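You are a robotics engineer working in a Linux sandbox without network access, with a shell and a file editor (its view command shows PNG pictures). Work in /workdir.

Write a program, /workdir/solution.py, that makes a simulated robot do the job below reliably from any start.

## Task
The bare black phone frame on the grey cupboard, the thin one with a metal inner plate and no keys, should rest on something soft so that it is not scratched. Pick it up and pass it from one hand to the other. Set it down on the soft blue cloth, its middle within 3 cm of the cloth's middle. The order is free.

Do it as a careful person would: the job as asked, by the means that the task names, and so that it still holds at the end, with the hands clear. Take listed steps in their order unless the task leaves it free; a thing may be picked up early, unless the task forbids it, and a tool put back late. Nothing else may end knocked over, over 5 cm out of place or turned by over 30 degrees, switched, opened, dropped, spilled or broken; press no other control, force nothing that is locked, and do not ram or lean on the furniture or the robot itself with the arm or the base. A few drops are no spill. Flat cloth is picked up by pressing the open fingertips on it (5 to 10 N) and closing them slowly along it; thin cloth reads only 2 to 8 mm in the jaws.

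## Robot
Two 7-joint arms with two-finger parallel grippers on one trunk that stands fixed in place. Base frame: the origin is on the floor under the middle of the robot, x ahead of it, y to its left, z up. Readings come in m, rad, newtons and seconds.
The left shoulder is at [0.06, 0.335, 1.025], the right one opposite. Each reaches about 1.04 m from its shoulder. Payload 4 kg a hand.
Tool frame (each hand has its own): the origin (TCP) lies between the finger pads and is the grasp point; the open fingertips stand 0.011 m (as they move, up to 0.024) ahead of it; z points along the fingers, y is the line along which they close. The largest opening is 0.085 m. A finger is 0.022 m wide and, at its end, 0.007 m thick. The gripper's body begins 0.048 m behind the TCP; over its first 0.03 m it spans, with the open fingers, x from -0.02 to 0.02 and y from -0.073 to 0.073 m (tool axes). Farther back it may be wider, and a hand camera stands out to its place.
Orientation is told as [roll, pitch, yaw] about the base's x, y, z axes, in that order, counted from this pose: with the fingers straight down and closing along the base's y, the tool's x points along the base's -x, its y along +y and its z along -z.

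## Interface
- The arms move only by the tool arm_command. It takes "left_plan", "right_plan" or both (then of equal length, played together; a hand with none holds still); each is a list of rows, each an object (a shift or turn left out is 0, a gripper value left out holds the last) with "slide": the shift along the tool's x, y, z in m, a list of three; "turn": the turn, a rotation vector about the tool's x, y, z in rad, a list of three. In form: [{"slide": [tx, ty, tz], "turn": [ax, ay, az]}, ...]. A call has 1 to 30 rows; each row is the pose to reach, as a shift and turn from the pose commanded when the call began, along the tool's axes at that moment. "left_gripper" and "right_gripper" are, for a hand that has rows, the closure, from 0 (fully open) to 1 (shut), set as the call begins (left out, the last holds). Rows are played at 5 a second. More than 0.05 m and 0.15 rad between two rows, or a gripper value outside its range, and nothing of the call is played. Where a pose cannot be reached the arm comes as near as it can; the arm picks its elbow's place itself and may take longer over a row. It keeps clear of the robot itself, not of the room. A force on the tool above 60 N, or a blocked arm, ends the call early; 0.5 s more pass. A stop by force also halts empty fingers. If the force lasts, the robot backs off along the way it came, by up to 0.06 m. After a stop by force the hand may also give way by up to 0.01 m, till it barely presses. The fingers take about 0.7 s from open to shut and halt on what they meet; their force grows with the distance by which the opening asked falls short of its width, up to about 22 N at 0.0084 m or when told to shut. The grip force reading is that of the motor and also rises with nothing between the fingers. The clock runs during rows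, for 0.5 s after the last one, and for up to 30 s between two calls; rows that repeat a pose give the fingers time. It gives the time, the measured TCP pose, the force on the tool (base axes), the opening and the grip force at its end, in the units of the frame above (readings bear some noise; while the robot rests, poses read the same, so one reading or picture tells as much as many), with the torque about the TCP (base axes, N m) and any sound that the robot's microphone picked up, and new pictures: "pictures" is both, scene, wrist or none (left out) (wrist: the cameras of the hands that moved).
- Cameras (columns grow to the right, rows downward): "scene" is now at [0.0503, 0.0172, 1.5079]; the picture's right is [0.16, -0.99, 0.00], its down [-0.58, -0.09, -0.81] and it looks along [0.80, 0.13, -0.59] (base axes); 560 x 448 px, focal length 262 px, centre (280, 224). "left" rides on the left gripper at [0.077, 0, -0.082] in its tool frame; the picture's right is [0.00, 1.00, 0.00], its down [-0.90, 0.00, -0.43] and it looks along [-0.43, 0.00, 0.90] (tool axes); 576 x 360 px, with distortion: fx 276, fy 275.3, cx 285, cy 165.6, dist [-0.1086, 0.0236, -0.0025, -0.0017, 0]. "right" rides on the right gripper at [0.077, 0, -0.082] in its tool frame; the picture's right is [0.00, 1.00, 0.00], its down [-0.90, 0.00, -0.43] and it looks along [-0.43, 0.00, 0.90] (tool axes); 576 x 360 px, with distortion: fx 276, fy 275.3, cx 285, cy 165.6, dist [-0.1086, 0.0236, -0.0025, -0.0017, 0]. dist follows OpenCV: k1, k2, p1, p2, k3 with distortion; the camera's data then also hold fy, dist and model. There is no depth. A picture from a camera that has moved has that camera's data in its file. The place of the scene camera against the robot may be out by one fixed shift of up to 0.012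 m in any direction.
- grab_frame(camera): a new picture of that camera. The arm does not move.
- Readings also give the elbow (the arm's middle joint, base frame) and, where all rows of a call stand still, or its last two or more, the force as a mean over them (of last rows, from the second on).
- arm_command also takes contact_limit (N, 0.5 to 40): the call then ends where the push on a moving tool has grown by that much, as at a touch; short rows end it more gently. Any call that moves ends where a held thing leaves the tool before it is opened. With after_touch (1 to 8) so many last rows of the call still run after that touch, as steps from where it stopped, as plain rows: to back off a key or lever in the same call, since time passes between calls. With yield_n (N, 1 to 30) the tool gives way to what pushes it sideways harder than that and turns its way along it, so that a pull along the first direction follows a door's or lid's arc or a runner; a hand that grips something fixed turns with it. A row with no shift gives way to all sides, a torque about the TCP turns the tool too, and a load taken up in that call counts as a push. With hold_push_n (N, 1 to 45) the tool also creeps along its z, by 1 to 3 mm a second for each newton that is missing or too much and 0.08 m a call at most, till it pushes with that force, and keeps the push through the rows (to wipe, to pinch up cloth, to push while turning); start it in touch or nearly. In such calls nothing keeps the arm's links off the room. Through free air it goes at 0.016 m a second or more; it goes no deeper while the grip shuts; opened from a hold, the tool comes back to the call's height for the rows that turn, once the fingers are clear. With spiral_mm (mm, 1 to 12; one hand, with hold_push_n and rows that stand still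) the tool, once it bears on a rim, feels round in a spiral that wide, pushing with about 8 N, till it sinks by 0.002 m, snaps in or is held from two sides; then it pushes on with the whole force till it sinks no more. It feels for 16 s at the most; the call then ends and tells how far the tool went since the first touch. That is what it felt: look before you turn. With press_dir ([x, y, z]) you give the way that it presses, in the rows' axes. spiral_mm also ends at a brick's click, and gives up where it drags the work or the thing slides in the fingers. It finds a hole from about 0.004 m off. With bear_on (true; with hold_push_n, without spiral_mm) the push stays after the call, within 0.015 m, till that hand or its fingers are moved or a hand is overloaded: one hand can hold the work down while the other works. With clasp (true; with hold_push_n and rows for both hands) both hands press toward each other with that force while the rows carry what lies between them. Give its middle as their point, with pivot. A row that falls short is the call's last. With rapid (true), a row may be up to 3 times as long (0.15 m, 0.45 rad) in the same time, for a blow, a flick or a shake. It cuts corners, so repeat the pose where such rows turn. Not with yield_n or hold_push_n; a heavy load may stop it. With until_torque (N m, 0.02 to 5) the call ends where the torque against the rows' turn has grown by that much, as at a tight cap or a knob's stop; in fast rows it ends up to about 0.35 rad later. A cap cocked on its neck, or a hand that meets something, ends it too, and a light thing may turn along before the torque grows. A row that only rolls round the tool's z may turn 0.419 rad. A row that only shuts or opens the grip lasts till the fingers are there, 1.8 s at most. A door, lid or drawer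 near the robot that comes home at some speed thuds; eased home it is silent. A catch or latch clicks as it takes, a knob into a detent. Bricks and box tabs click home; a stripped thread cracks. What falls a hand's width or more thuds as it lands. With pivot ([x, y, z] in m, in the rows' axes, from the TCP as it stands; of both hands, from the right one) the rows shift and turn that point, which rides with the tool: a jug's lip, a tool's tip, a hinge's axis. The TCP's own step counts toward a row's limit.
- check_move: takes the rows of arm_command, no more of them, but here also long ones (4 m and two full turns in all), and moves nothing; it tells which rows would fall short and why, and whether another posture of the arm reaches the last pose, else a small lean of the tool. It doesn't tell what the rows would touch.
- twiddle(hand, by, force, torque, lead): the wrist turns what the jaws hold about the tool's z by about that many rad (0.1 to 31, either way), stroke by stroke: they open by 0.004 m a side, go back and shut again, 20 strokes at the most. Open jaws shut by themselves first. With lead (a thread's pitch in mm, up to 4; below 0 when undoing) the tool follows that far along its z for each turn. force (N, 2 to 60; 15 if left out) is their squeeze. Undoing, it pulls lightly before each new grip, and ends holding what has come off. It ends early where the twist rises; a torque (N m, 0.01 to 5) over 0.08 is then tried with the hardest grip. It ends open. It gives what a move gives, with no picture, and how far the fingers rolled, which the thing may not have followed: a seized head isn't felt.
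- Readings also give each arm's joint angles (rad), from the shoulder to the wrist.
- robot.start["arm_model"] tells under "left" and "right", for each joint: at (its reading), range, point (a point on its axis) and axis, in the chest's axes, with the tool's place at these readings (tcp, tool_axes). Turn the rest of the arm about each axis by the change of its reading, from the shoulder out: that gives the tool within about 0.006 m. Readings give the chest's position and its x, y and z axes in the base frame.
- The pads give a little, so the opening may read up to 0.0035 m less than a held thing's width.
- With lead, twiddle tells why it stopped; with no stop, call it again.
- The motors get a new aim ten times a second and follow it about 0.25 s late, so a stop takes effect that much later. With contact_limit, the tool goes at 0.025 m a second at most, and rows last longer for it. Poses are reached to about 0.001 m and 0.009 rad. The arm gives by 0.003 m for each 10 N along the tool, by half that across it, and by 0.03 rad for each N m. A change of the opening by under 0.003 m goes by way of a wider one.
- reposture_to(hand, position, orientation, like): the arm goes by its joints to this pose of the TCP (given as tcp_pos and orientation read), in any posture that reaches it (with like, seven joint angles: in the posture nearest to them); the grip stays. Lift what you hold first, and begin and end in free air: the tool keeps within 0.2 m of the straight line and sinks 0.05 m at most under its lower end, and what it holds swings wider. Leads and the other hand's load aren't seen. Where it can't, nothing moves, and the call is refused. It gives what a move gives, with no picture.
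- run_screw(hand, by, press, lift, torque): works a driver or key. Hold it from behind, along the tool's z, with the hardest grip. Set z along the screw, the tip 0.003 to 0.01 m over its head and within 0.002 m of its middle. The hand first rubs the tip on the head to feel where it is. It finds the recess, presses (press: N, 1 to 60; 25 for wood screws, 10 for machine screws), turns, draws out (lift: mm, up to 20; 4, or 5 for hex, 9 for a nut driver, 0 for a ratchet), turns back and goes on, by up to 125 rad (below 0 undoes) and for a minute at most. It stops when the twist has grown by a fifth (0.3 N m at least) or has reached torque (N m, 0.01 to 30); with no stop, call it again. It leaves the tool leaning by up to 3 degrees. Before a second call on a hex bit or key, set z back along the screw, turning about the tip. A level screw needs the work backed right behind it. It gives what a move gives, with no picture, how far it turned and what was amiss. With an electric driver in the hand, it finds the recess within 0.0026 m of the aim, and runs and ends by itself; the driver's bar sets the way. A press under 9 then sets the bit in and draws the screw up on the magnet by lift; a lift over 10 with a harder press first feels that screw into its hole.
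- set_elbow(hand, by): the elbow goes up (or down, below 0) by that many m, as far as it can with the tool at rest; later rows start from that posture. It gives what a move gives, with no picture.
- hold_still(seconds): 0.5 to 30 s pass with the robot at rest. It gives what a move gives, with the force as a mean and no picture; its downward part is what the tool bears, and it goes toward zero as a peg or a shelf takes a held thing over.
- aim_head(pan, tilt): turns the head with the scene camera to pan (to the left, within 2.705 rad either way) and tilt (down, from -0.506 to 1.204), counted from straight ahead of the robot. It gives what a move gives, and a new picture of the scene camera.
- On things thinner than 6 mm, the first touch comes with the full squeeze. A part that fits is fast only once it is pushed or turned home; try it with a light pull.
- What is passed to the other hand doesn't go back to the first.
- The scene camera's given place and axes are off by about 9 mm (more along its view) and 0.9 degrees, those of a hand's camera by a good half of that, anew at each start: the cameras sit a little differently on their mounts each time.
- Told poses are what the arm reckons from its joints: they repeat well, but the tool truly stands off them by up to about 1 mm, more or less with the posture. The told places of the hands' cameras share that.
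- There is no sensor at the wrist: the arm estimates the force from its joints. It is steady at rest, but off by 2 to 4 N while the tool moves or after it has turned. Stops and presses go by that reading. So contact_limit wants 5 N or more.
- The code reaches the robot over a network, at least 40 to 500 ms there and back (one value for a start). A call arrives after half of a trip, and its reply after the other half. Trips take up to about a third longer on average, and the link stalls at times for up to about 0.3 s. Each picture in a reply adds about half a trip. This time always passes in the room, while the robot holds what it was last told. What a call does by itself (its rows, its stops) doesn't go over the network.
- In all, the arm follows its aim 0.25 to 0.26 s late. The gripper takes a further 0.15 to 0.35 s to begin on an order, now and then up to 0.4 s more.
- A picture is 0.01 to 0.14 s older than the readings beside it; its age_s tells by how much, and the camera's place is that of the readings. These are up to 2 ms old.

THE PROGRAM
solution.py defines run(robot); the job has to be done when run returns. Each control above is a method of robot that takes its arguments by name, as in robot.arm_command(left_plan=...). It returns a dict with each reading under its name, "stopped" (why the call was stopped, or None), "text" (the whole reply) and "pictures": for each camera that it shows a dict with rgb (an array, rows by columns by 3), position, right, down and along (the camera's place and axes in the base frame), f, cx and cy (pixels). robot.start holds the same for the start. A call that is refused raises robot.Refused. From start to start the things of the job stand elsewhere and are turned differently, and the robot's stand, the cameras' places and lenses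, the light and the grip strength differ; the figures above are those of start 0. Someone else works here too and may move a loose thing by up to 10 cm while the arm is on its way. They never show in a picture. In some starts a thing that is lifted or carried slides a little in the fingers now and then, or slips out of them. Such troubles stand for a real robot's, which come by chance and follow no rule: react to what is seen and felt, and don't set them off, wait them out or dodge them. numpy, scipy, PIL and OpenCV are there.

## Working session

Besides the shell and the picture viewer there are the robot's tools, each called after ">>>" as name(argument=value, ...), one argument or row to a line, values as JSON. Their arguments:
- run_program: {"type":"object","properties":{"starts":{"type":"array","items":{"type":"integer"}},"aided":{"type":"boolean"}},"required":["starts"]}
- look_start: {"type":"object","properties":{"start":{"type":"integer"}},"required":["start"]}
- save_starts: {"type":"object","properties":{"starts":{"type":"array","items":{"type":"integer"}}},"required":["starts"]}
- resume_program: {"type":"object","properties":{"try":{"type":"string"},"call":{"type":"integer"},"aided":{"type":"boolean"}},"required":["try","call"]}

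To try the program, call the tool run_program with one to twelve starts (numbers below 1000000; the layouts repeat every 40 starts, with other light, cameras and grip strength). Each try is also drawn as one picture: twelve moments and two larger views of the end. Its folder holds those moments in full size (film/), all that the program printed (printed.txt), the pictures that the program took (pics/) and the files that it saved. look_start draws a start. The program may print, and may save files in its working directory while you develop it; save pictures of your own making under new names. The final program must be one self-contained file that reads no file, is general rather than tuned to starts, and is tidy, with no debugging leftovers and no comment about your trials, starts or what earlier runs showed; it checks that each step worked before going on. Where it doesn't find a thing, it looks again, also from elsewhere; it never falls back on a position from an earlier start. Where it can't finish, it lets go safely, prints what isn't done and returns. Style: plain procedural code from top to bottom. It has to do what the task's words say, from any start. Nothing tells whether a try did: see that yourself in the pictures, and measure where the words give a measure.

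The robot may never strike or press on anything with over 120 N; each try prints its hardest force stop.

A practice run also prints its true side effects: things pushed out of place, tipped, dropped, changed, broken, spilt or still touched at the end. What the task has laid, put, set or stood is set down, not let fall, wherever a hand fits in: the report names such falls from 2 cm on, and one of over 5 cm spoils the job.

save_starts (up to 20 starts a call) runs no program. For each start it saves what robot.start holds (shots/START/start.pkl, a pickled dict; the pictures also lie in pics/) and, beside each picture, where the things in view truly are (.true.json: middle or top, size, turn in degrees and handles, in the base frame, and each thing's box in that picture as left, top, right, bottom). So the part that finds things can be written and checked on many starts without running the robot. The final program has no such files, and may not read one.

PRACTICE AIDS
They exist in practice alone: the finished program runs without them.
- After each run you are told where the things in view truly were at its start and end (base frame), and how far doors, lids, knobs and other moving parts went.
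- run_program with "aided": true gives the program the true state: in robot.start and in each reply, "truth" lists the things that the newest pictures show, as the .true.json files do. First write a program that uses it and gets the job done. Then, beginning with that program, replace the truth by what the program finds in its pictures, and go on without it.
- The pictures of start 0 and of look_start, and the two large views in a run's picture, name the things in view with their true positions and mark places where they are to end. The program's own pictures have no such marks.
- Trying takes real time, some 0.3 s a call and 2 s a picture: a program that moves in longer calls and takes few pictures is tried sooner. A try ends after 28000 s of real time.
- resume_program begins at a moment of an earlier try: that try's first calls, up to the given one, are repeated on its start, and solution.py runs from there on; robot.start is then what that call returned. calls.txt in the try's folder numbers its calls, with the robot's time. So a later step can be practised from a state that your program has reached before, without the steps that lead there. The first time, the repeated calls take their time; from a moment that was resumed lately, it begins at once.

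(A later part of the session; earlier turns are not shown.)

>>> run_program(
  starts=[4000,4041,4082,4123,4164,4205,4246,4287,4328,4369],
  aided=false,
)

```text
start 4000: the program ran to its end; ended at 96 s after 61 calls; force stops 0; side effects: none; picture: runs/021_start4000/film.png
truly, at the start (base frame, m): phone frame middle [0.772, 0.123, 0.803], turned -90.0 degrees; wiping cloth middle [0.724, -0.123, 0.803], its own corners [[0.65, -0.054, 0.805], [0.656, -0.191, 0.803], [0.793, -0.19, 0.803], [0.787, -0.052, 0.803]], 100% lying open; flat battery middle [0.75, 0.21, 0.802], turned -94.0 degrees; steel dish middle [0.73, -0.29, 0.818], turned -90.0 degrees; new battery middle [0.75, 0.3, 0.802], turned -84.0 degrees
truly, at the end (base frame, m): phone frame middle [0.725, -0.123, 0.808], turned 90.0 degrees; wiping cloth middle [0.723, -0.122, 0.803], its own corners [[0.65, -0.054, 0.805], [0.656, -0.192, 0.803], [0.793, -0.189, 0.803], [0.787, -0.052, 0.803]], 100% lying open; steel dish middle [0.73, -0.29, 0.818], turned -90.0 degrees; flat battery middle [0.75, 0.21, 0.802], turned -94.0 degrees; new battery middle [0.75, 0.3, 0.802], turned -84.0 degrees; speakers drawer middle [0.969, 0.165, 1.026], slid to -0.0 (shut 0.0, open 0.113); flex strips drawer middle [0.969, 0.165, 0.974], slid to 0.0 (shut 0.0, open 0.113); sim trays drawer middle [0.969, 0.254, 1.026], slid to 0.0 (shut 0.0, open 0.113); buzzers drawer middle [0.969, 0.076, 1.026], slid to 0.0 (shut 0.0, open 0.113); ports drawer middle [0.969, 0.254, 0.974], slid to 0.0 (shut 0.0, open 0.113); antennas drawer middle [0.969, 0.165, 0.922], slid to -0.0 (shut 0.0, open 0.113); shields drawer middle [0.969, 0.076, 0.974], slid to -0.0 (shut 0.0, open 0.113);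 mics drawer middle [0.969, 0.254, 0.922], slid to 0.0 (shut 0.0, open 0.113); sockets drawer middle [0.969, 0.076, 0.922], slid to -0.0 (shut 0.0, open 0.113); lenses drawer middle [0.969, 0.165, 0.87], slid to -0.0 (shut 0.0, open 0.113); screws drawer middle [0.969, 0.343, 1.026], slid to 0.0 (shut 0.0, open 0.113)
truly, parts that move: speakers drawer slides from 0 (shut) to 113 (open) mm: -0 at the start, -0 to -0 on the way, -0 at the end; flex strips drawer slides from 0 (shut) to 113 (open) mm: 0 at the start, 0 to 0 on the way, 0 at the end; sim trays drawer slides from 0 (shut) to 113 (open) mm: 0 at the start, 0 to 0 on the way, 0 at the end; buzzers drawer slides from 0 (shut) to 113 (open) mm: 0 at the start, 0 to 0 on the way, 0 at the end; ports drawer slides from 0 (shut) to 113 (open) mm: 0 at the start, 0 to 0 on the way, 0 at the end; antennas drawer slides from 0 (shut) to 113 (open) mm: -0 at the start, -0 to -0 on the way, -0 at the end; shields drawer slides from 0 (shut) to 113 (open) mm: -0 at the start, -0 to -0 on the way, -0 at the end; mics drawer slides from 0 (shut) to 113 (open) mm: 0 at the start, 0 to 0 on the way, 0 at the end
Done: the frame changed hands and lies 0.7 cm from the cloth's middle.

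start 4041: the program ran to its end; ended at 110 s after 60 calls; force stops 0; side effects: none; picture: runs/021_start4041/film.png
truly, at the start (base frame, m): phone frame middle [0.83, 0.182, 0.803], turned -90.0 degrees; wiping cloth middle [0.774, -0.123, 0.803], its own corners [[0.7, -0.054, 0.805], [0.706, -0.191, 0.803], [0.843, -0.19, 0.803], [0.837, -0.052, 0.803]], 100% lying open; steel dish middle [0.78, -0.29, 0.818], turned -90.0 degrees
truly, at the end (base frame, m): phone frame middle [0.773, -0.123, 0.808], turned 90.0 degrees; wiping cloth middle [0.773, -0.123, 0.803], its own corners [[0.7, -0.054, 0.805], [0.706, -0.191, 0.803], [0.843, -0.19, 0.803], [0.837, -0.053, 0.803]], 100% lying open; steel dish middle [0.78, -0.29, 0.818], turned -90.0 degrees; flat battery middle [0.829, 0.26, 0.802], turned -94.0 degrees; new battery middle [0.829, 0.35, 0.802], turned -84.0 degrees; speakers drawer middle [1.019, 0.165, 1.026], slid to -0.0 (shut 0.0, open 0.113); flex strips drawer middle [1.019, 0.165, 0.974], slid to 0.0 (shut 0.0, open 0.113); sim trays drawer middle [1.019, 0.254, 1.026], slid to 0.0 (shut 0.0, open 0.113); buzzers drawer middle [1.019, 0.076, 1.026], slid to 0.0 (shut 0.0, open 0.113)
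truly, parts that move: speakers drawer slides from 0 (shut) to 113 (open) mm: -0 at the start, -0 to -0 on the way, -0 at the end; flex strips drawer slides from 0 (shut) to 113 (open) mm: 0 at the start, 0 to 0 on the way, 0 at the end; sim trays drawer slides from 0 (shut) to 113 (open) mm: 0 at the start, 0 to 0 on the way, 0 at the end; buzzers drawer slides from 0 (shut) to 113 (open) mm: 0 at the start, 0 to 0 on the way, 0 at the end; ports drawer slides from 0 (shut) to 113 (open) mm: 0 at the start, 0 to 0 on the way, 0 at the end; antennas drawer slides from 0 (shut) to 113 (open) mm: -0 at the start, -0 to -0 on the way, -0 at the end; lenses drawer slides from 0 (shut) to 113 (open) mm: -0 at the start, -0 to -0 on the way, -0 at the end; mics drawer slides from 0 (shut) to 113 (open) mm: 0 at the start, 0 to 0 on the way, 0 at the end
Done: the frame changed hands and lies 0.2 cm from the cloth's middle.

start 4082: the program ran to its end; ended at 120 s after 86 calls; force stops 0; side effects: none; picture: runs/021_start4082/film.png
truly, at the start (base frame, m): phone frame middle [0.81, 0.157, 0.803], turned -90.0 degrees; wiping cloth middle [0.724, -0.123, 0.803], its own corners [[0.65, -0.054, 0.805], [0.656, -0.191, 0.803], [0.793, -0.19, 0.803], [0.787, -0.052, 0.803]], 100% lying open; flat battery middle [0.718, 0.26, 0.802], turned -94.0 degrees; new battery middle [0.718, 0.35, 0.802], turned -84.0 degrees; steel dish middle [0.73, -0.29, 0.818], turned -90.0 degrees; battery charger middle [0.89, -0.06, 0.813], turned -90.0 degrees
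truly, at the end (base frame, m): phone frame middle [0.724, -0.123, 0.808], turned 90.0 degrees; wiping cloth middle [0.723, -0.122, 0.803], its own corners [[0.65, -0.054, 0.805], [0.655, -0.191, 0.803], [0.793, -0.19, 0.803], [0.787, -0.052, 0.803]], 100% lying open; steel dish middle [0.73, -0.29, 0.818], turned -90.0 degrees; flat battery middle [0.718, 0.26, 0.802], turned -94.0 degrees; new battery middle [0.718, 0.35, 0.802], turned -84.0 degrees; speakers drawer middle [0.969, 0.165, 1.026], slid to -0.0 (shut 0.0, open 0.113); flex strips drawer middle [0.969, 0.165, 0.974], slid to 0.0 (shut 0.0, open 0.113); sim trays drawer middle [0.969, 0.254, 1.026], slid to 0.0 (shut 0.0, open 0.113); buzzers drawer middle [0.969, 0.076, 1.026], slid to 0.0 (shut 0.0, open 0.113); ports drawer middle [0.969, 0.254, 0.974], slid to 0.0 (shut 0.0, open 0.113); antennas drawer middle [0.969, 0.165, 0.922], slid to -0.0 (shut 0.0, open 0.113); shields drawer middle [0.969, 0.076, 0.974], slid to -0.0 (shut 0.0, open 0.113); mics drawer middle [0.969, 0.254, 0.922], slid to 0.0 (shut 0.0, open 0.113); sockets drawer middle [0.969, 0.076, 0.922], slid to -0.0 (shut 0.0, open 0.113); lenses drawer middle [0.969, 0.165, 0.87], slid to -0.0 (shut 0.0, open 0.113); camera lens cover middle [0.965, 0.151, 0.861], turned 133.0 degrees
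truly, parts that move: speakers drawer slides from 0 (shut) to 113 (open) mm: -0 at the start, -0 to -0 on the way, -0 at the end; flex strips drawer slides from 0 (shut) to 113 (open) mm: 0 at the start, 0 to 0 on the way, 0 at the end; sim trays drawer slides from 0 (shut) to 113 (open) mm: 0 at the start, 0 to 0 on the way, 0 at the end; buzzers drawer slides from 0 (shut) to 113 (open) mm: 0 at the start, 0 to 0 on the way, 0 at the end; ports drawer slides from 0 (shut) to 113 (open) mm: 0 at the start, 0 to 0 on the way, 0 at the end; antennas drawer slides from 0 (shut) to 113 (open) mm: -0 at the start, -0 to -0 on the way, -0 at the end; shields drawer slides from 0 (shut) to 113 (open) mm: -0 at the start, -0 to -0 on the way, -0 at the end; mics drawer slides from 0 (shut) to 113 (open) mm: 0 at the start, 0 to 0 on the way, 0 at the end
Setback: stopped in row 3 (left hand): the held thing left the tool; the commanded pose is now the measured one
Done: the frame changed hands and lies 0.4 cm from the cloth's middle.

start 4123: the program ran to its end; ended at 100 s after 65 calls; force stops 0; side effects: none; picture: runs/021_start4123/film.png
truly, at the start (base frame, m): phone frame middle [0.742, 0.104, 0.803], turned -90.0 degrees; wiping cloth middle [0.724, -0.073, 0.803], its own corners [[0.65, -0.004, 0.805], [0.656, -0.141, 0.803], [0.793, -0.14, 0.803], [0.787, -0.002, 0.803]], 100% lying open; steel dish middle [0.73, -0.24, 0.818], turned -90.0 degrees; flat battery middle [0.812, 0.31, 0.802], turned -94.0 degrees; new battery middle [0.812, 0.4, 0.802], turned -84.0 degrees
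truly, at the end (base frame, m): phone frame middle [0.722, -0.076, 0.808], turned 91.0 degrees; wiping cloth middle [0.721, -0.076, 0.803], its own corners [[0.646, -0.009, 0.805], [0.655, -0.146, 0.803], [0.792, -0.141, 0.803], [0.783, -0.004, 0.803]], 100% lying open; steel dish middle [0.73, -0.24, 0.818], turned -90.0 degrees; flat battery middle [0.812, 0.31, 0.802], turned -94.0 degrees; buzzers drawer middle [0.969, 0.126, 1.026], slid to 0.0 (shut 0.0, open 0.113); speakers drawer middle [0.969, 0.215, 1.026], slid to -0.0 (shut 0.0, open 0.113); shields drawer middle [0.969, 0.126, 0.974], slid to -0.0 (shut 0.0, open 0.113); flex strips drawer middle [0.969, 0.215, 0.974], slid to 0.0 (shut 0.0, open 0.113); new battery middle [0.812, 0.4, 0.802], turned -84.0 degrees; sockets drawer middle [0.969, 0.126, 0.922], slid to -0.0 (shut 0.0, open 0.113); antennas drawer middle [0.969, 0.215, 0.922], slid to -0.0 (shut 0.0, open 0.113); sim trays drawer middle [0.969, 0.304, 1.026], slid to 0.0 (shut 0.0, open 0.113); ports drawer middle [0.969, 0.304, 0.974], slid to 0.0 (shut 0.0, open 0.113); battery charger middle [0.89, -0.01, 0.813], turned -90.0 degrees; camera lens cover middle [0.965, 0.201, 0.861], turned 133.0 degrees; picks drawer middle [0.969, 0.126, 0.87], slid to 0.0 (shut 0.0, open 0.113)
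truly, parts that move: buzzers drawer slides from 0 (shut) to 113 (open) mm: 0 at the start, 0 to 0 on the way, 0 at the end; speakers drawer slides from 0 (shut) to 113 (open) mm: -0 at the start, -0 to -0 on the way, -0 at the end; shields drawer slides from 0 (shut) to 113 (open) mm: -0 at the start, -0 to -0 on the way, -0 at the end; flex strips drawer slides from 0 (shut) to 113 (open) mm: 0 at the start, 0 to 0 on the way, 0 at the end; sockets drawer slides from 0 (shut) to 113 (open) mm: -0 at the start, -0 to -0 on the way, -0 at the end; antennas drawer slides from 0 (shut) to 113 (open) mm: -0 at the start, -0 to -0 on the way, -0 at the end; sim trays drawer slides from 0 (shut) to 113 (open) mm: 0 at the start, 0 to 0 on the way, 0 at the end; ports drawer slides from 0 (shut) to 113 (open) mm: 0 at the start, 0 to 0 on the way, 0 at the end
Done: the frame changed hands and lies 0.5 cm from the cloth's middle.

start 4164: the program ran to its end; ended at 109 s after 65 calls; force stops 0; side effects: none; picture: runs/021_start4164/film.png
truly, at the start (base frame, m): phone frame middle [0.718, -0.027, 0.803], turned -90.0 degrees; wiping cloth middle [0.724, -0.173, 0.803], its own corners [[0.65, -0.104, 0.805], [0.656, -0.241, 0.803], [0.793, -0.24, 0.803], [0.787, -0.102, 0.803]], 100% lying open; steel dish middle [0.73, -0.34, 0.818], turned -90.0 degrees; flat battery middle [0.803, 0.21, 0.802], turned -94.0 degrees; new battery middle [0.803, 0.3, 0.802], turned -84.0 degrees
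truly, at the end (base frame, m): phone frame middle [0.728, -0.172, 0.808], turned 90.0 degrees; wiping cloth middle [0.724, -0.173, 0.803], its own corners [[0.65, -0.104, 0.805], [0.656, -0.241, 0.803], [0.793, -0.24, 0.803], [0.787, -0.102, 0.803]], 100% lying open; steel dish middle [0.73, -0.34, 0.818], turned -90.0 degrees; flat battery middle [0.803, 0.21, 0.802], turned -94.0 degrees; new battery middle [0.803, 0.3, 0.802], turned -84.0 degrees; sim trays drawer middle [0.969, 0.204, 1.026], slid to 0.0 (shut 0.0, open 0.113); speakers drawer middle [0.969, 0.115, 1.026], slid to -0.0 (shut 0.0, open 0.113); ports drawer middle [0.969, 0.204, 0.974], slid to 0.0 (shut 0.0, open 0.113); flex strips drawer middle [0.969, 0.115, 0.974], slid to 0.0 (shut 0.0, open 0.113); mics drawer middle [0.969, 0.204, 0.922], slid to 0.0 (shut 0.0, open 0.113); antennas drawer middle [0.969, 0.115, 0.922], slid to -0.0 (shut 0.0, open 0.113); screws drawer middle [0.969, 0.293, 1.026], slid to 0.0 (shut 0.0, open 0.113); cameras drawer middle [0.969, 0.293, 0.974], slid to -0.0 (shut 0.0, open 0.113); buzzers drawer middle [0.969, 0.026, 1.026], slid to 0.0 (shut 0.0, open 0.113); battery charger middle [0.89, -0.11, 0.813], turned -90.0 degrees; shields drawer middle [0.969, 0.026, 0.974], slid to -0.0 (shut 0.0, open 0.113)
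truly, parts that move: sim trays drawer slides from 0 (shut) to 113 (open) mm: 0 at the start, 0 to 0 on the way, 0 at the end; speakers drawer slides from 0 (shut) to 113 (open) mm: -0 at the start, -0 to -0 on the way, -0 at the end; ports drawer slides from 0 (shut) to 113 (open) mm: 0 at the start, 0 to 0 on the way, 0 at the end; flex strips drawer slides from 0 (shut) to 113 (open) mm: 0 at the start, 0 to 0 on the way, 0 at the end; mics drawer slides from 0 (shut) to 113 (open) mm: 0 at the start, 0 to 0 on the way, 0 at the end; antennas drawer slides from 0 (shut) to 113 (open) mm: -0 at the start, -0 to -0 on the way, -0 at the end; cameras drawer slides from 0 (shut) to 113 (open) mm: -0 at the start, -0 to -0 on the way, -0 at the end; buzzers drawer slides from 0 (shut) to 113 (open) mm: 0 at the start, 0 to 0 on the way, 0 at the end
Done: the frame changed hands and lies 0.5 cm from the cloth's middle.

start 4205: the program ran to its end; ended at 96 s after 62 calls; force stops 0; side effects: none; picture: runs/021_start4205/film.png
truly, at the start (base frame, m): phone frame middle [0.792, 0.066, 0.803], turned -90.0 degrees; wiping cloth middle [0.724, -0.173, 0.803], its own corners [[0.65, -0.104, 0.805], [0.656, -0.241, 0.803], [0.793, -0.24, 0.803], [0.787, -0.102, 0.803]], 100% lying open; steel dish middle [0.73, -0.34, 0.818], turned -90.0 degrees; flat battery middle [0.823, 0.21, 0.802], turned -94.0 degrees; new battery middle [0.823, 0.3, 0.802], turned -84.0 degrees; speakers drawer middle [0.969, 0.115, 1.026], slid to -0.0 (shut 0.0, open 0.113); flex strips drawer middle [0.969, 0.115, 0.974], slid to 0.0 (shut 0.0, open 0.113); sim trays drawer middle [0.969, 0.204, 1.026], slid to 0.0 (shut 0.0, open 0.113)
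truly, at the end (base frame, m): phone frame middle [0.724, -0.175, 0.808], turned 90.0 degrees; wiping cloth middle [0.724, -0.173, 0.803], its own corners [[0.65, -0.104, 0.805], [0.656, -0.242, 0.803], [0.793, -0.24, 0.803], [0.787, -0.102, 0.803]], 100% lying open; steel dish middle [0.73, -0.34, 0.818], turned -90.0 degrees; flat battery middle [0.823, 0.21, 0.802], turned -94.0 degrees; new battery middle [0.823, 0.3, 0.802], turned -84.0 degrees; sim trays drawer middle [0.969, 0.204, 1.026], slid to 0.0 (shut 0.0, open 0.113); speakers drawer middle [0.969, 0.115, 1.026], slid to -0.0 (shut 0.0, open 0.113); ports drawer middle [0.969, 0.204, 0.974], slid to 0.0 (shut 0.0, open 0.113); flex strips drawer middle [0.969, 0.115, 0.974], slid to 0.0 (shut 0.0, open 0.113); mics drawer middle [0.969, 0.204, 0.922], slid to 0.0 (shut 0.0, open 0.113); antennas drawer middle [0.969, 0.115, 0.922], slid to -0.0 (shut 0.0, open 0.113); screws drawer middle [0.969, 0.293, 1.026], slid to 0.0 (shut 0.0, open 0.113); cameras drawer middle [0.969, 0.293, 0.974], slid to -0.0 (shut 0.0, open 0.113); buzzers drawer middle [0.969, 0.026, 1.026], slid to 0.0 (shut 0.0, open 0.113); battery charger middle [0.89, -0.11, 0.813], turned -90.0 degrees; shields drawer middle [0.969, 0.026, 0.974], slid to -0.0 (shut 0.0, open 0.113)
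truly, parts that move: speakers drawer slides from 0 (shut) to 113 (open) mm: -0 at the start, -0 to -0 on the way, -0 at the end; flex strips drawer slides from 0 (shut) to 113 (open) mm: 0 at the start, 0 to 0 on the way, 0 at the end; sim trays drawer slides from 0 (shut) to 113 (open) mm: 0 at the start, 0 to 0 on the way, 0 at the end; ports drawer slides from 0 (shut) to 113 (open) mm: 0 at the start, 0 to 0 on the way, 0 at the end; mics drawer slides from 0 (shut) to 113 (open) mm: 0 at the start, 0 to 0 on the way, 0 at the end; antennas drawer slides from 0 (shut) to 113 (open) mm: -0 at the start, -0 to -0 on the way, -0 at the end; screws drawer slides from 0 (shut) to 113 (open) mm: 0 at the start, 0 to 0 on the way, 0 at the end; cameras drawer slides from 0 (shut) to 113 (open) mm: -0 at the start, -0 to -0 on the way, -0 at the end
Done: the frame changed hands and lies 0.2 cm from the cloth's middle.

start 4246: the program ran to its end; ended at 132 s after 93 calls; force stops 0; side effects: none; picture: runs/021_start4246/film.png
truly, at the start (base frame, m): phone frame middle [0.837, 0.153, 0.803], turned -90.0 degrees; wiping cloth middle [0.774, -0.073, 0.803], its own corners [[0.7, -0.004, 0.805], [0.706, -0.141, 0.803], [0.843, -0.14, 0.803], [0.837, -0.002, 0.803]], 100% lying open; flat battery middle [0.857, 0.31, 0.802], turned -94.0 degrees; steel dish middle [0.78, -0.24, 0.818], turned -90.0 degrees
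truly, at the end (base frame, m): phone frame middle [0.775, -0.074, 0.808], turned 90.0 degrees; wiping cloth middle [0.773, -0.072, 0.803], its own corners [[0.7, -0.003, 0.805], [0.706, -0.141, 0.803], [0.843, -0.139, 0.803], [0.837, -0.001, 0.803]], 100% lying open; steel dish middle [0.78, -0.24, 0.818], turned -90.0 degrees; flat battery middle [0.857, 0.31, 0.802], turned -94.0 degrees; new battery middle [0.857, 0.4, 0.802], turned -84.0 degrees; buzzers drawer middle [1.019, 0.126, 1.026], slid to 0.0 (shut 0.0, open 0.113); speakers drawer middle [1.019, 0.215, 1.026], slid to -0.0 (shut 0.0, open 0.113); shields drawer middle [1.019, 0.126, 0.974], slid to -0.0 (shut 0.0, open 0.113); flex strips drawer middle [1.019, 0.215, 0.974], slid to 0.0 (shut 0.0, open 0.113)
truly, parts that move: buzzers drawer slides from 0 (shut) to 113 (open) mm: 0 at the start, 0 to 0 on the way, 0 at the end; speakers drawer slides from 0 (shut) to 113 (open) mm: -0 at the start, -0 to -0 on the way, -0 at the end; shields drawer slides from 0 (shut) to 113 (open) mm: -0 at the start, -0 to -0 on the way, -0 at the end; flex strips drawer slides from 0 (shut) to 113 (open) mm: 0 at the start, 0 to 0 on the way, 0 at the end; sockets drawer slides from 0 (shut) to 113 (open) mm: -0 at the start, -0 to -0 on the way, -0 at the end; picks drawer slides from 0 (shut) to 113 (open) mm: 0 at the start, 0 to 0 on the way, 0 at the end; antennas drawer slides from 0 (shut) to 113 (open) mm: -0 at the start, -0 to -0 on the way, -0 at the end; lenses drawer slides from 0 (shut) to 113 (open) mm: -0 at the start, -0 to -0 on the way, -0 at the end
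Setback: the frame is no longer under the hand
Setback: stopped in row 10 (left hand): the held thing left the tool; the commanded pose is now the measured one
Done: the frame changed hands and lies 0.5 cm from the cloth's middle.

start 4287: the program ran to its end; ended at 128 s after 87 calls; force stops 0; side effects: none; picture: runs/021_start4287/film.png
truly, at the start (base frame, m): phone frame middle [0.727, 0.244, 0.803], turned -90.0 degrees; wiping cloth middle [0.724, -0.073, 0.803], its own corners [[0.65, -0.004, 0.805], [0.656, -0.141, 0.803], [0.793, -0.14, 0.803], [0.787, -0.002, 0.803]], 100% lying open; steel dish middle [0.73, -0.24, 0.818], turned -90.0 degrees; flat battery middle [0.75, 0.342, 0.802], turned -94.0 degrees; new battery middle [0.75, 0.432, 0.802], turned -84.0 degrees
truly, at the end (base frame, m): phone frame middle [0.724, -0.072, 0.808], turned 89.0 degrees; wiping cloth middle [0.724, -0.072, 0.803], its own corners [[0.65, -0.004, 0.805], [0.656, -0.142, 0.803], [0.794, -0.14, 0.803], [0.788, -0.002, 0.803]], 100% lying open; steel dish middle [0.73, -0.24, 0.818], turned -90.0 degrees; flat battery middle [0.75, 0.342, 0.802], turned -94.0 degrees; new battery middle [0.75, 0.432, 0.802], turned -84.0 degrees; buzzers drawer middle [0.969, 0.126, 1.026], slid to 0.0 (shut 0.0, open 0.113); speakers drawer middle [0.969, 0.215, 1.026], slid to -0.0 (shut 0.0, open 0.113); shields drawer middle [0.969, 0.126, 0.974], slid to -0.0 (shut 0.0, open 0.113); flex strips drawer middle [0.969, 0.215, 0.974], slid to 0.0 (shut 0.0, open 0.113); sockets drawer middle [0.969, 0.126, 0.922], slid to -0.0 (shut 0.0, open 0.113); antennas drawer middle [0.969, 0.215, 0.922], slid to -0.0 (shut 0.0, open 0.113); sim trays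 drawer middle [0.969, 0.304, 1.026], slid to 0.0 (shut 0.0, open 0.113); ports drawer middle [0.969, 0.304, 0.974], slid to 0.0 (shut 0.0, open 0.113); battery charger middle [0.89, -0.01, 0.813], turned -90.0 degrees; picks drawer middle [0.969, 0.126, 0.87], slid to 0.0 (shut 0.0, open 0.113); lenses drawer middle [0.969, 0.215, 0.87], slid to -0.0 (shut 0.0, open 0.113)
truly, parts that move: buzzers drawer slides from 0 (shut) to 113 (open) mm: 0 at the start, 0 to 0 on the way, 0 at the end; speakers drawer slides from 0 (shut) to 113 (open) mm: -0 at the start, -0 to -0 on the way, -0 at the end; shields drawer slides from 0 (shut) to 113 (open) mm: -0 at the start, -0 to -0 on the way, -0 at the end; flex strips drawer slides from 0 (shut) to 113 (open) mm: 0 at the start, 0 to 0 on the way, 0 at the end; sockets drawer slides from 0 (shut) to 113 (open) mm: -0 at the start, -0 to -0 on the way, -0 at the end; antennas drawer slides from 0 (shut) to 113 (open) mm: -0 at the start, -0 to -0 on the way, -0 at the end; sim trays drawer slides from 0 (shut) to 113 (open) mm: 0 at the start, 0 to 0 on the way, 0 at the end; ports drawer slides from 0 (shut) to 113 (open) mm: 0 at the start, 0 to 0 on the way, 0 at the end
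Setback: stopped in row 1 (left hand): the held thing left the tool; the commanded pose is now the measured one
Done: the frame changed hands and lies 0.9 cm from the cloth's middle.

start 4328: the program ran to its end; ended at 109 s after 61 calls; force stops 0; side effects: none; picture: runs/021_start4328/film.png
truly, at the start (base frame, m): phone frame middle [0.784, 0.058, 0.803], turned -90.0 degrees; wiping cloth middle [0.724, -0.123, 0.803], its own corners [[0.65, -0.054, 0.805], [0.656, -0.191, 0.803], [0.793, -0.19, 0.803], [0.787, -0.052, 0.803]], 100% lying open; steel dish middle [0.73, -0.29, 0.818], turned -90.0 degrees; flat battery middle [0.75, 0.231, 0.802], turned -94.0 degrees; new battery middle [0.75, 0.321, 0.802], turned -84.0 degrees
truly, at the end (base frame, m): phone frame middle [0.725, -0.124, 0.808], turned 90.0 degrees; wiping cloth middle [0.723, -0.122, 0.803], its own corners [[0.65, -0.053, 0.805], [0.656, -0.191, 0.803], [0.793, -0.19, 0.803], [0.788, -0.052, 0.803]], 100% lying open; steel dish middle [0.73, -0.29, 0.818], turned -90.0 degrees; flat battery middle [0.75, 0.231, 0.802], turned -94.0 degrees; new battery middle [0.75, 0.321, 0.802], turned -84.0 degrees; speakers drawer middle [0.969, 0.165, 1.026], slid to -0.0 (shut 0.0, open 0.113); flex strips drawer middle [0.969, 0.165, 0.974], slid to 0.0 (shut 0.0, open 0.113); sim trays drawer middle [0.969, 0.254, 1.026], slid to 0.0 (shut 0.0, open 0.113); buzzers drawer middle [0.969, 0.076, 1.026], slid to 0.0 (shut 0.0, open 0.113); ports drawer middle [0.969, 0.254, 0.974], slid to 0.0 (shut 0.0, open 0.113); antennas drawer middle [0.969, 0.165, 0.922], slid to -0.0 (shut 0.0, open 0.113); shields drawer middle [0.969, 0.076, 0.974], slid to -0.0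 (shut 0.0, open 0.113); mics drawer middle [0.969, 0.254, 0.922], slid to 0.0 (shut 0.0, open 0.113); sockets drawer middle [0.969, 0.076, 0.922], slid to -0.0 (shut 0.0, open 0.113); lenses drawer middle [0.969, 0.165, 0.87], slid to -0.0 (shut 0.0, open 0.113); screws drawer middle [0.969, 0.343, 1.026], slid to 0.0 (shut 0.0, open 0.113)
truly, parts that move: speakers drawer slides from 0 (shut) to 113 (open) mm: -0 at the start, -0 to -0 on the way, -0 at the end; flex strips drawer slides from 0 (shut) to 113 (open) mm: 0 at the start, 0 to 0 on the way, 0 at the end; sim trays drawer slides from 0 (shut) to 113 (open) mm: 0 at the start, 0 to 0 on the way, 0 at the end; buzzers drawer slides from 0 (shut) to 113 (open) mm: 0 at the start, 0 to 0 on the way, 0 at the end; ports drawer slides from 0 (shut) to 113 (open) mm: 0 at the start, 0 to 0 on the way, 0 at the end; antennas drawer slides from 0 (shut) to 113 (open) mm: -0 at the start, -0 to -0 on the way, -0 at the end; shields drawer slides from 0 (shut) to 113 (open) mm: -0 at the start, -0 to -0 on the way, -0 at the end; mics drawer slides from 0 (shut) to 113 (open) mm: 0 at the start, 0 to 0 on the way, 0 at the end
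Done: the frame changed hands and lies 0.3 cm from the cloth's middle.

start 4369: the program ran to its end; ended at 128 s after 68 calls; force stops 0; side effects: none; picture: runs/021_start4369/film.png
truly, at the start (base frame, m): phone frame middle [0.745, 0.065, 0.803], turned -90.0 degrees; wiping cloth middle [0.674, -0.173, 0.803], its own corners [[0.6, -0.104, 0.805], [0.606, -0.241, 0.803], [0.743, -0.24, 0.803], [0.737, -0.102, 0.803]], 100% lying open; flat battery middle [0.659, 0.21, 0.802], turned -94.0 degrees; new battery middle [0.659, 0.3, 0.802], turned -84.0 degrees; sim trays drawer middle [0.919, 0.204, 1.026], slid to 0.0 (shut 0.0, open 0.113); speakers drawer middle [0.919, 0.115, 1.026], slid to -0.0 (shut 0.0, open 0.113); ports drawer middle [0.919, 0.204, 0.974], slid to 0.0 (shut 0.0, open 0.113); flex strips drawer middle [0.919, 0.115, 0.974], slid to 0.0 (shut 0.0, open 0.113); steel dish middle [0.68, -0.34, 0.818], turned -90.0 degrees; mics drawer middle [0.919, 0.204, 0.922], slid to 0.0 (shut 0.0, open 0.113); antennas drawer middle [0.919, 0.115, 0.922], slid to -0.0 (shut 0.0, open 0.113); buzzers drawer middle [0.919, 0.026, 1.026], slid to 0.0 (shut 0.0, open 0.113); shields drawer middle [0.919, 0.026, 0.974], slid to -0.0 (shut 0.0, open 0.113); fuses drawer middle [0.919, 0.204, 0.87], slid to 0.0 (shut 0.0, open 0.113); lenses drawer middle [0.919, 0.115, 0.87], slid to -0.0 (shut 0.0, open 0.113); keys drawer middle [0.919, 0.293, 0.922], slid to 0.0 (shut 0.0, open 0.113)
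truly, at the end (base frame, m): phone frame middle [0.671, -0.172, 0.808], turned 90.0 degrees; wiping cloth middle [0.673, -0.172, 0.803], its own corners [[0.6, -0.104, 0.805], [0.606, -0.241, 0.803], [0.743, -0.24, 0.803], [0.737, -0.102, 0.803]], 100% lying open; flat battery middle [0.659, 0.21, 0.802], turned -94.0 degrees; steel dish middle [0.68, -0.34, 0.818], turned -90.0 degrees; new battery middle [0.659, 0.3, 0.802], turned -84.0 degrees; sim trays drawer middle [0.919, 0.204, 1.026], slid to 0.0 (shut 0.0, open 0.113); speakers drawer middle [0.919, 0.115, 1.026], slid to -0.0 (shut 0.0, open 0.113); ports drawer middle [0.919, 0.204, 0.974], slid to 0.0 (shut 0.0, open 0.113); flex strips drawer middle [0.919, 0.115, 0.974], slid to 0.0 (shut 0.0, open 0.113); mics drawer middle [0.919, 0.204, 0.922], slid to 0.0 (shut 0.0, open 0.113); antennas drawer middle [0.919, 0.115, 0.922], slid to -0.0 (shut 0.0, open 0.113); screws drawer middle [0.919, 0.293, 1.026], slid to 0.0 (shut 0.0, open 0.113); cameras drawer middle [0.919, 0.293, 0.974], slid to -0.0 (shut 0.0, open 0.113); buzzers drawer middle [0.919, 0.026, 1.026], slid to 0.0 (shut 0.0, open 0.113); shields drawer middle [0.919, 0.026, 0.974], slid to -0.0 (shut 0.0, open 0.113); fuses drawer middle [0.919, 0.204, 0.87], slid to 0.0 (shut 0.0, open 0.113)
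truly, parts that move: sim trays drawer slides from 0 (shut) to 113 (open) mm: 0 at the start, 0 to 0 on the way, 0 at the end; speakers drawer slides from 0 (shut) to 113 (open) mm: -0 at the start, -0 to -0 on the way, -0 at the end; ports drawer slides from 0 (shut) to 113 (open) mm: 0 at the start, 0 to 0 on the way, 0 at the end; flex strips drawer slides from 0 (shut) to 113 (open) mm: 0 at the start, 0 to 0 on the way, 0 at the end; mics drawer slides from 0 (shut) to 113 (open) mm: 0 at the start, 0 to 0 on the way, 0 at the end; antennas drawer slides from 0 (shut) to 113 (open) mm: -0 at the start, -0 to -0 on the way, -0 at the end; buzzers drawer slides from 0 (shut) to 113 (open) mm: 0 at the start, 0 to 0 on the way, 0 at the end; shields drawer slides from 0 (shut) to 113 (open) mm: -0 at the start, -0 to -0 on the way, -0 at the end
Done: the frame changed hands and lies 0.2 cm from the cloth's middle.
```

View /workdir/runs/021_start4000/film.png

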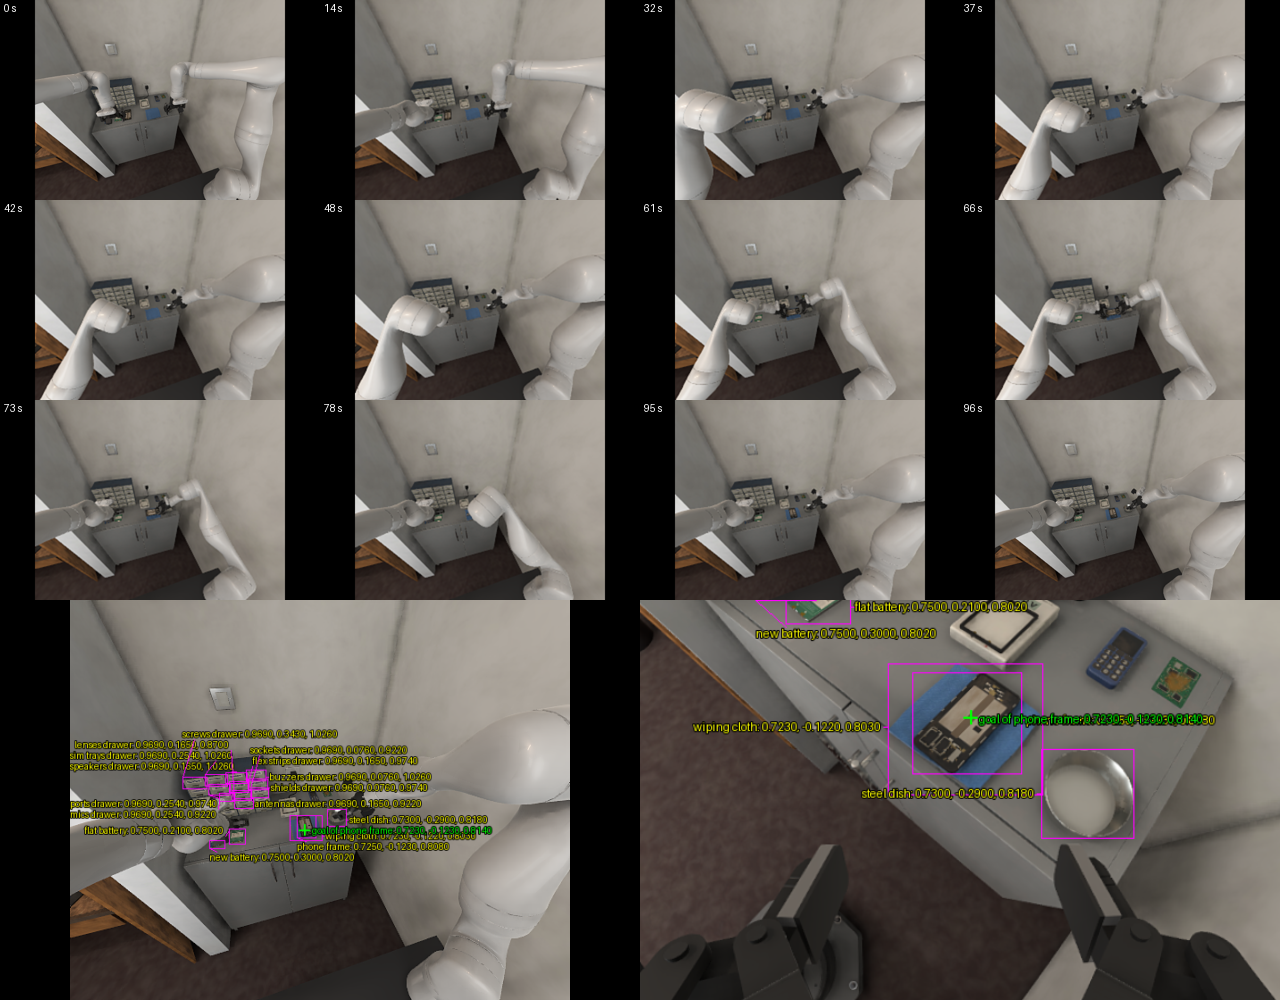

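```bash
cd /workdir/runs/021_start4246 && ls . pics | head -50 | tr '\n' ' '; echo; head -c 1500 calls.txt
```

```text
.: calls.txt film film.png pics printed.txt solution.py  pics: 000_left.json 000_left.png 000_right.json 000_right.png 000_scene.json 000_scene.png 009_right.json 009_right.png 010_left.json 010_left.png 013_left.json 013_left.png 016_left.json 016_left.png 018_left.json 018_left.png 023_right.json 023_right.png 024_left.json 024_left.png 028_left.json 028_left.png 030_left.json 030_left.png 033_left.json 033_left.png 035_left.json 035_left.png 039_left.json 039_left.png 046_right.json 046_right.png 047_left.json 047_left.png 052_left.json 052_left.png 055_left.json 055_left.png 057_left.json 057_left.png 060_left.json 
1 1.1 s arm_command
2 2.3 s arm_command
3 13.4 s reposture_to
4 14.2 s arm_command
5 26.5 s reposture_to
6 27.3 s arm_command
7 27.3 s grab_frame
8 27.5 s grab_frame
9 29.5 s arm_command
10 31.4 s arm_command
11 31.5 s grab_frame
12 35.2 s arm_command
13 35.3 s grab_frame
14 37.4 s arm_command
15 37.5 s grab_frame
16 39.2 s arm_command
17 40.3 s arm_command
18 42.1 s arm_command
19 42.2 s grab_frame
20 42.3 s grab_frame
21 44.3 s arm_command
22 46.2 s arm_command
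23 46.3 s grab_frame
24 50.0 s arm_command
25 50.1 s grab_frame
26 51.6 s arm_command
27 51.6 s grab_frame
28 55.0 s arm_command
29 55.0 s grab_frame
30 55.9 s arm_command
31 57.7 s arm_command
32 57.8 s grab_frame
33 61.3 s arm_command
34 62.8 s arm_command
35 64.2 s arm_command
36 65.3 s arm_command
37 66.9 s arm_command
38 67.0 s grab_frame
39 67.1 s grab_frame
40 69.5 s reposture_to
41 70.2 s arm_command
42 72.0 s arm_command
43 72.0 s grab_frame
44 75.8 s arm_command
45 75.9 s grab_frame
46 77.3 s arm_command
47 77.4 s grab_frame
48 81.2 s arm_command
49 81.2 s grab_frame
50 82.1 s arm_command
51 83.7 s arm_command
52 83.8 s grab_frame
53 86.5 s arm_command
54 86.5 s grab_frame
55 86.7 s grab_frame
56 87.7 s arm_command
57 87.8 s grab_frame
58 90.2 s arm_command
59 90.3 s grab_frame
60 92.7 s arm_command
61 92.7 s grab_frame
62 93.6 s arm_command
63 94.4 s arm_command
64 94.4 s grab_frame
65 97.1 s arm_command
66 97.1 s grab_frame
67 99.4 s arm_command
68 99.5 s grab_frame
69 101.2 s arm_command
70 101.2 s grab_
```

```bash
cd /workdir && python3 - <<'E'
from PIL import Image, ImageDraw
d='runs/021_start4246/pics/'
names=['010_left','013_left','016_left','018_left','024_left','028_left']
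S=Image.new('RGB',(576*2,360*3))
for i,n in enumerate(names):
    im=Image.open(d+n+'.png').convert('RGB'); ImageDraw.Draw(im).text((5,5),n,fill='yellow'); S.paste(im,(576*(i%2),360*(i//2)))
S.save('dev/v4246.png')
E
```

```text
(no output)
```

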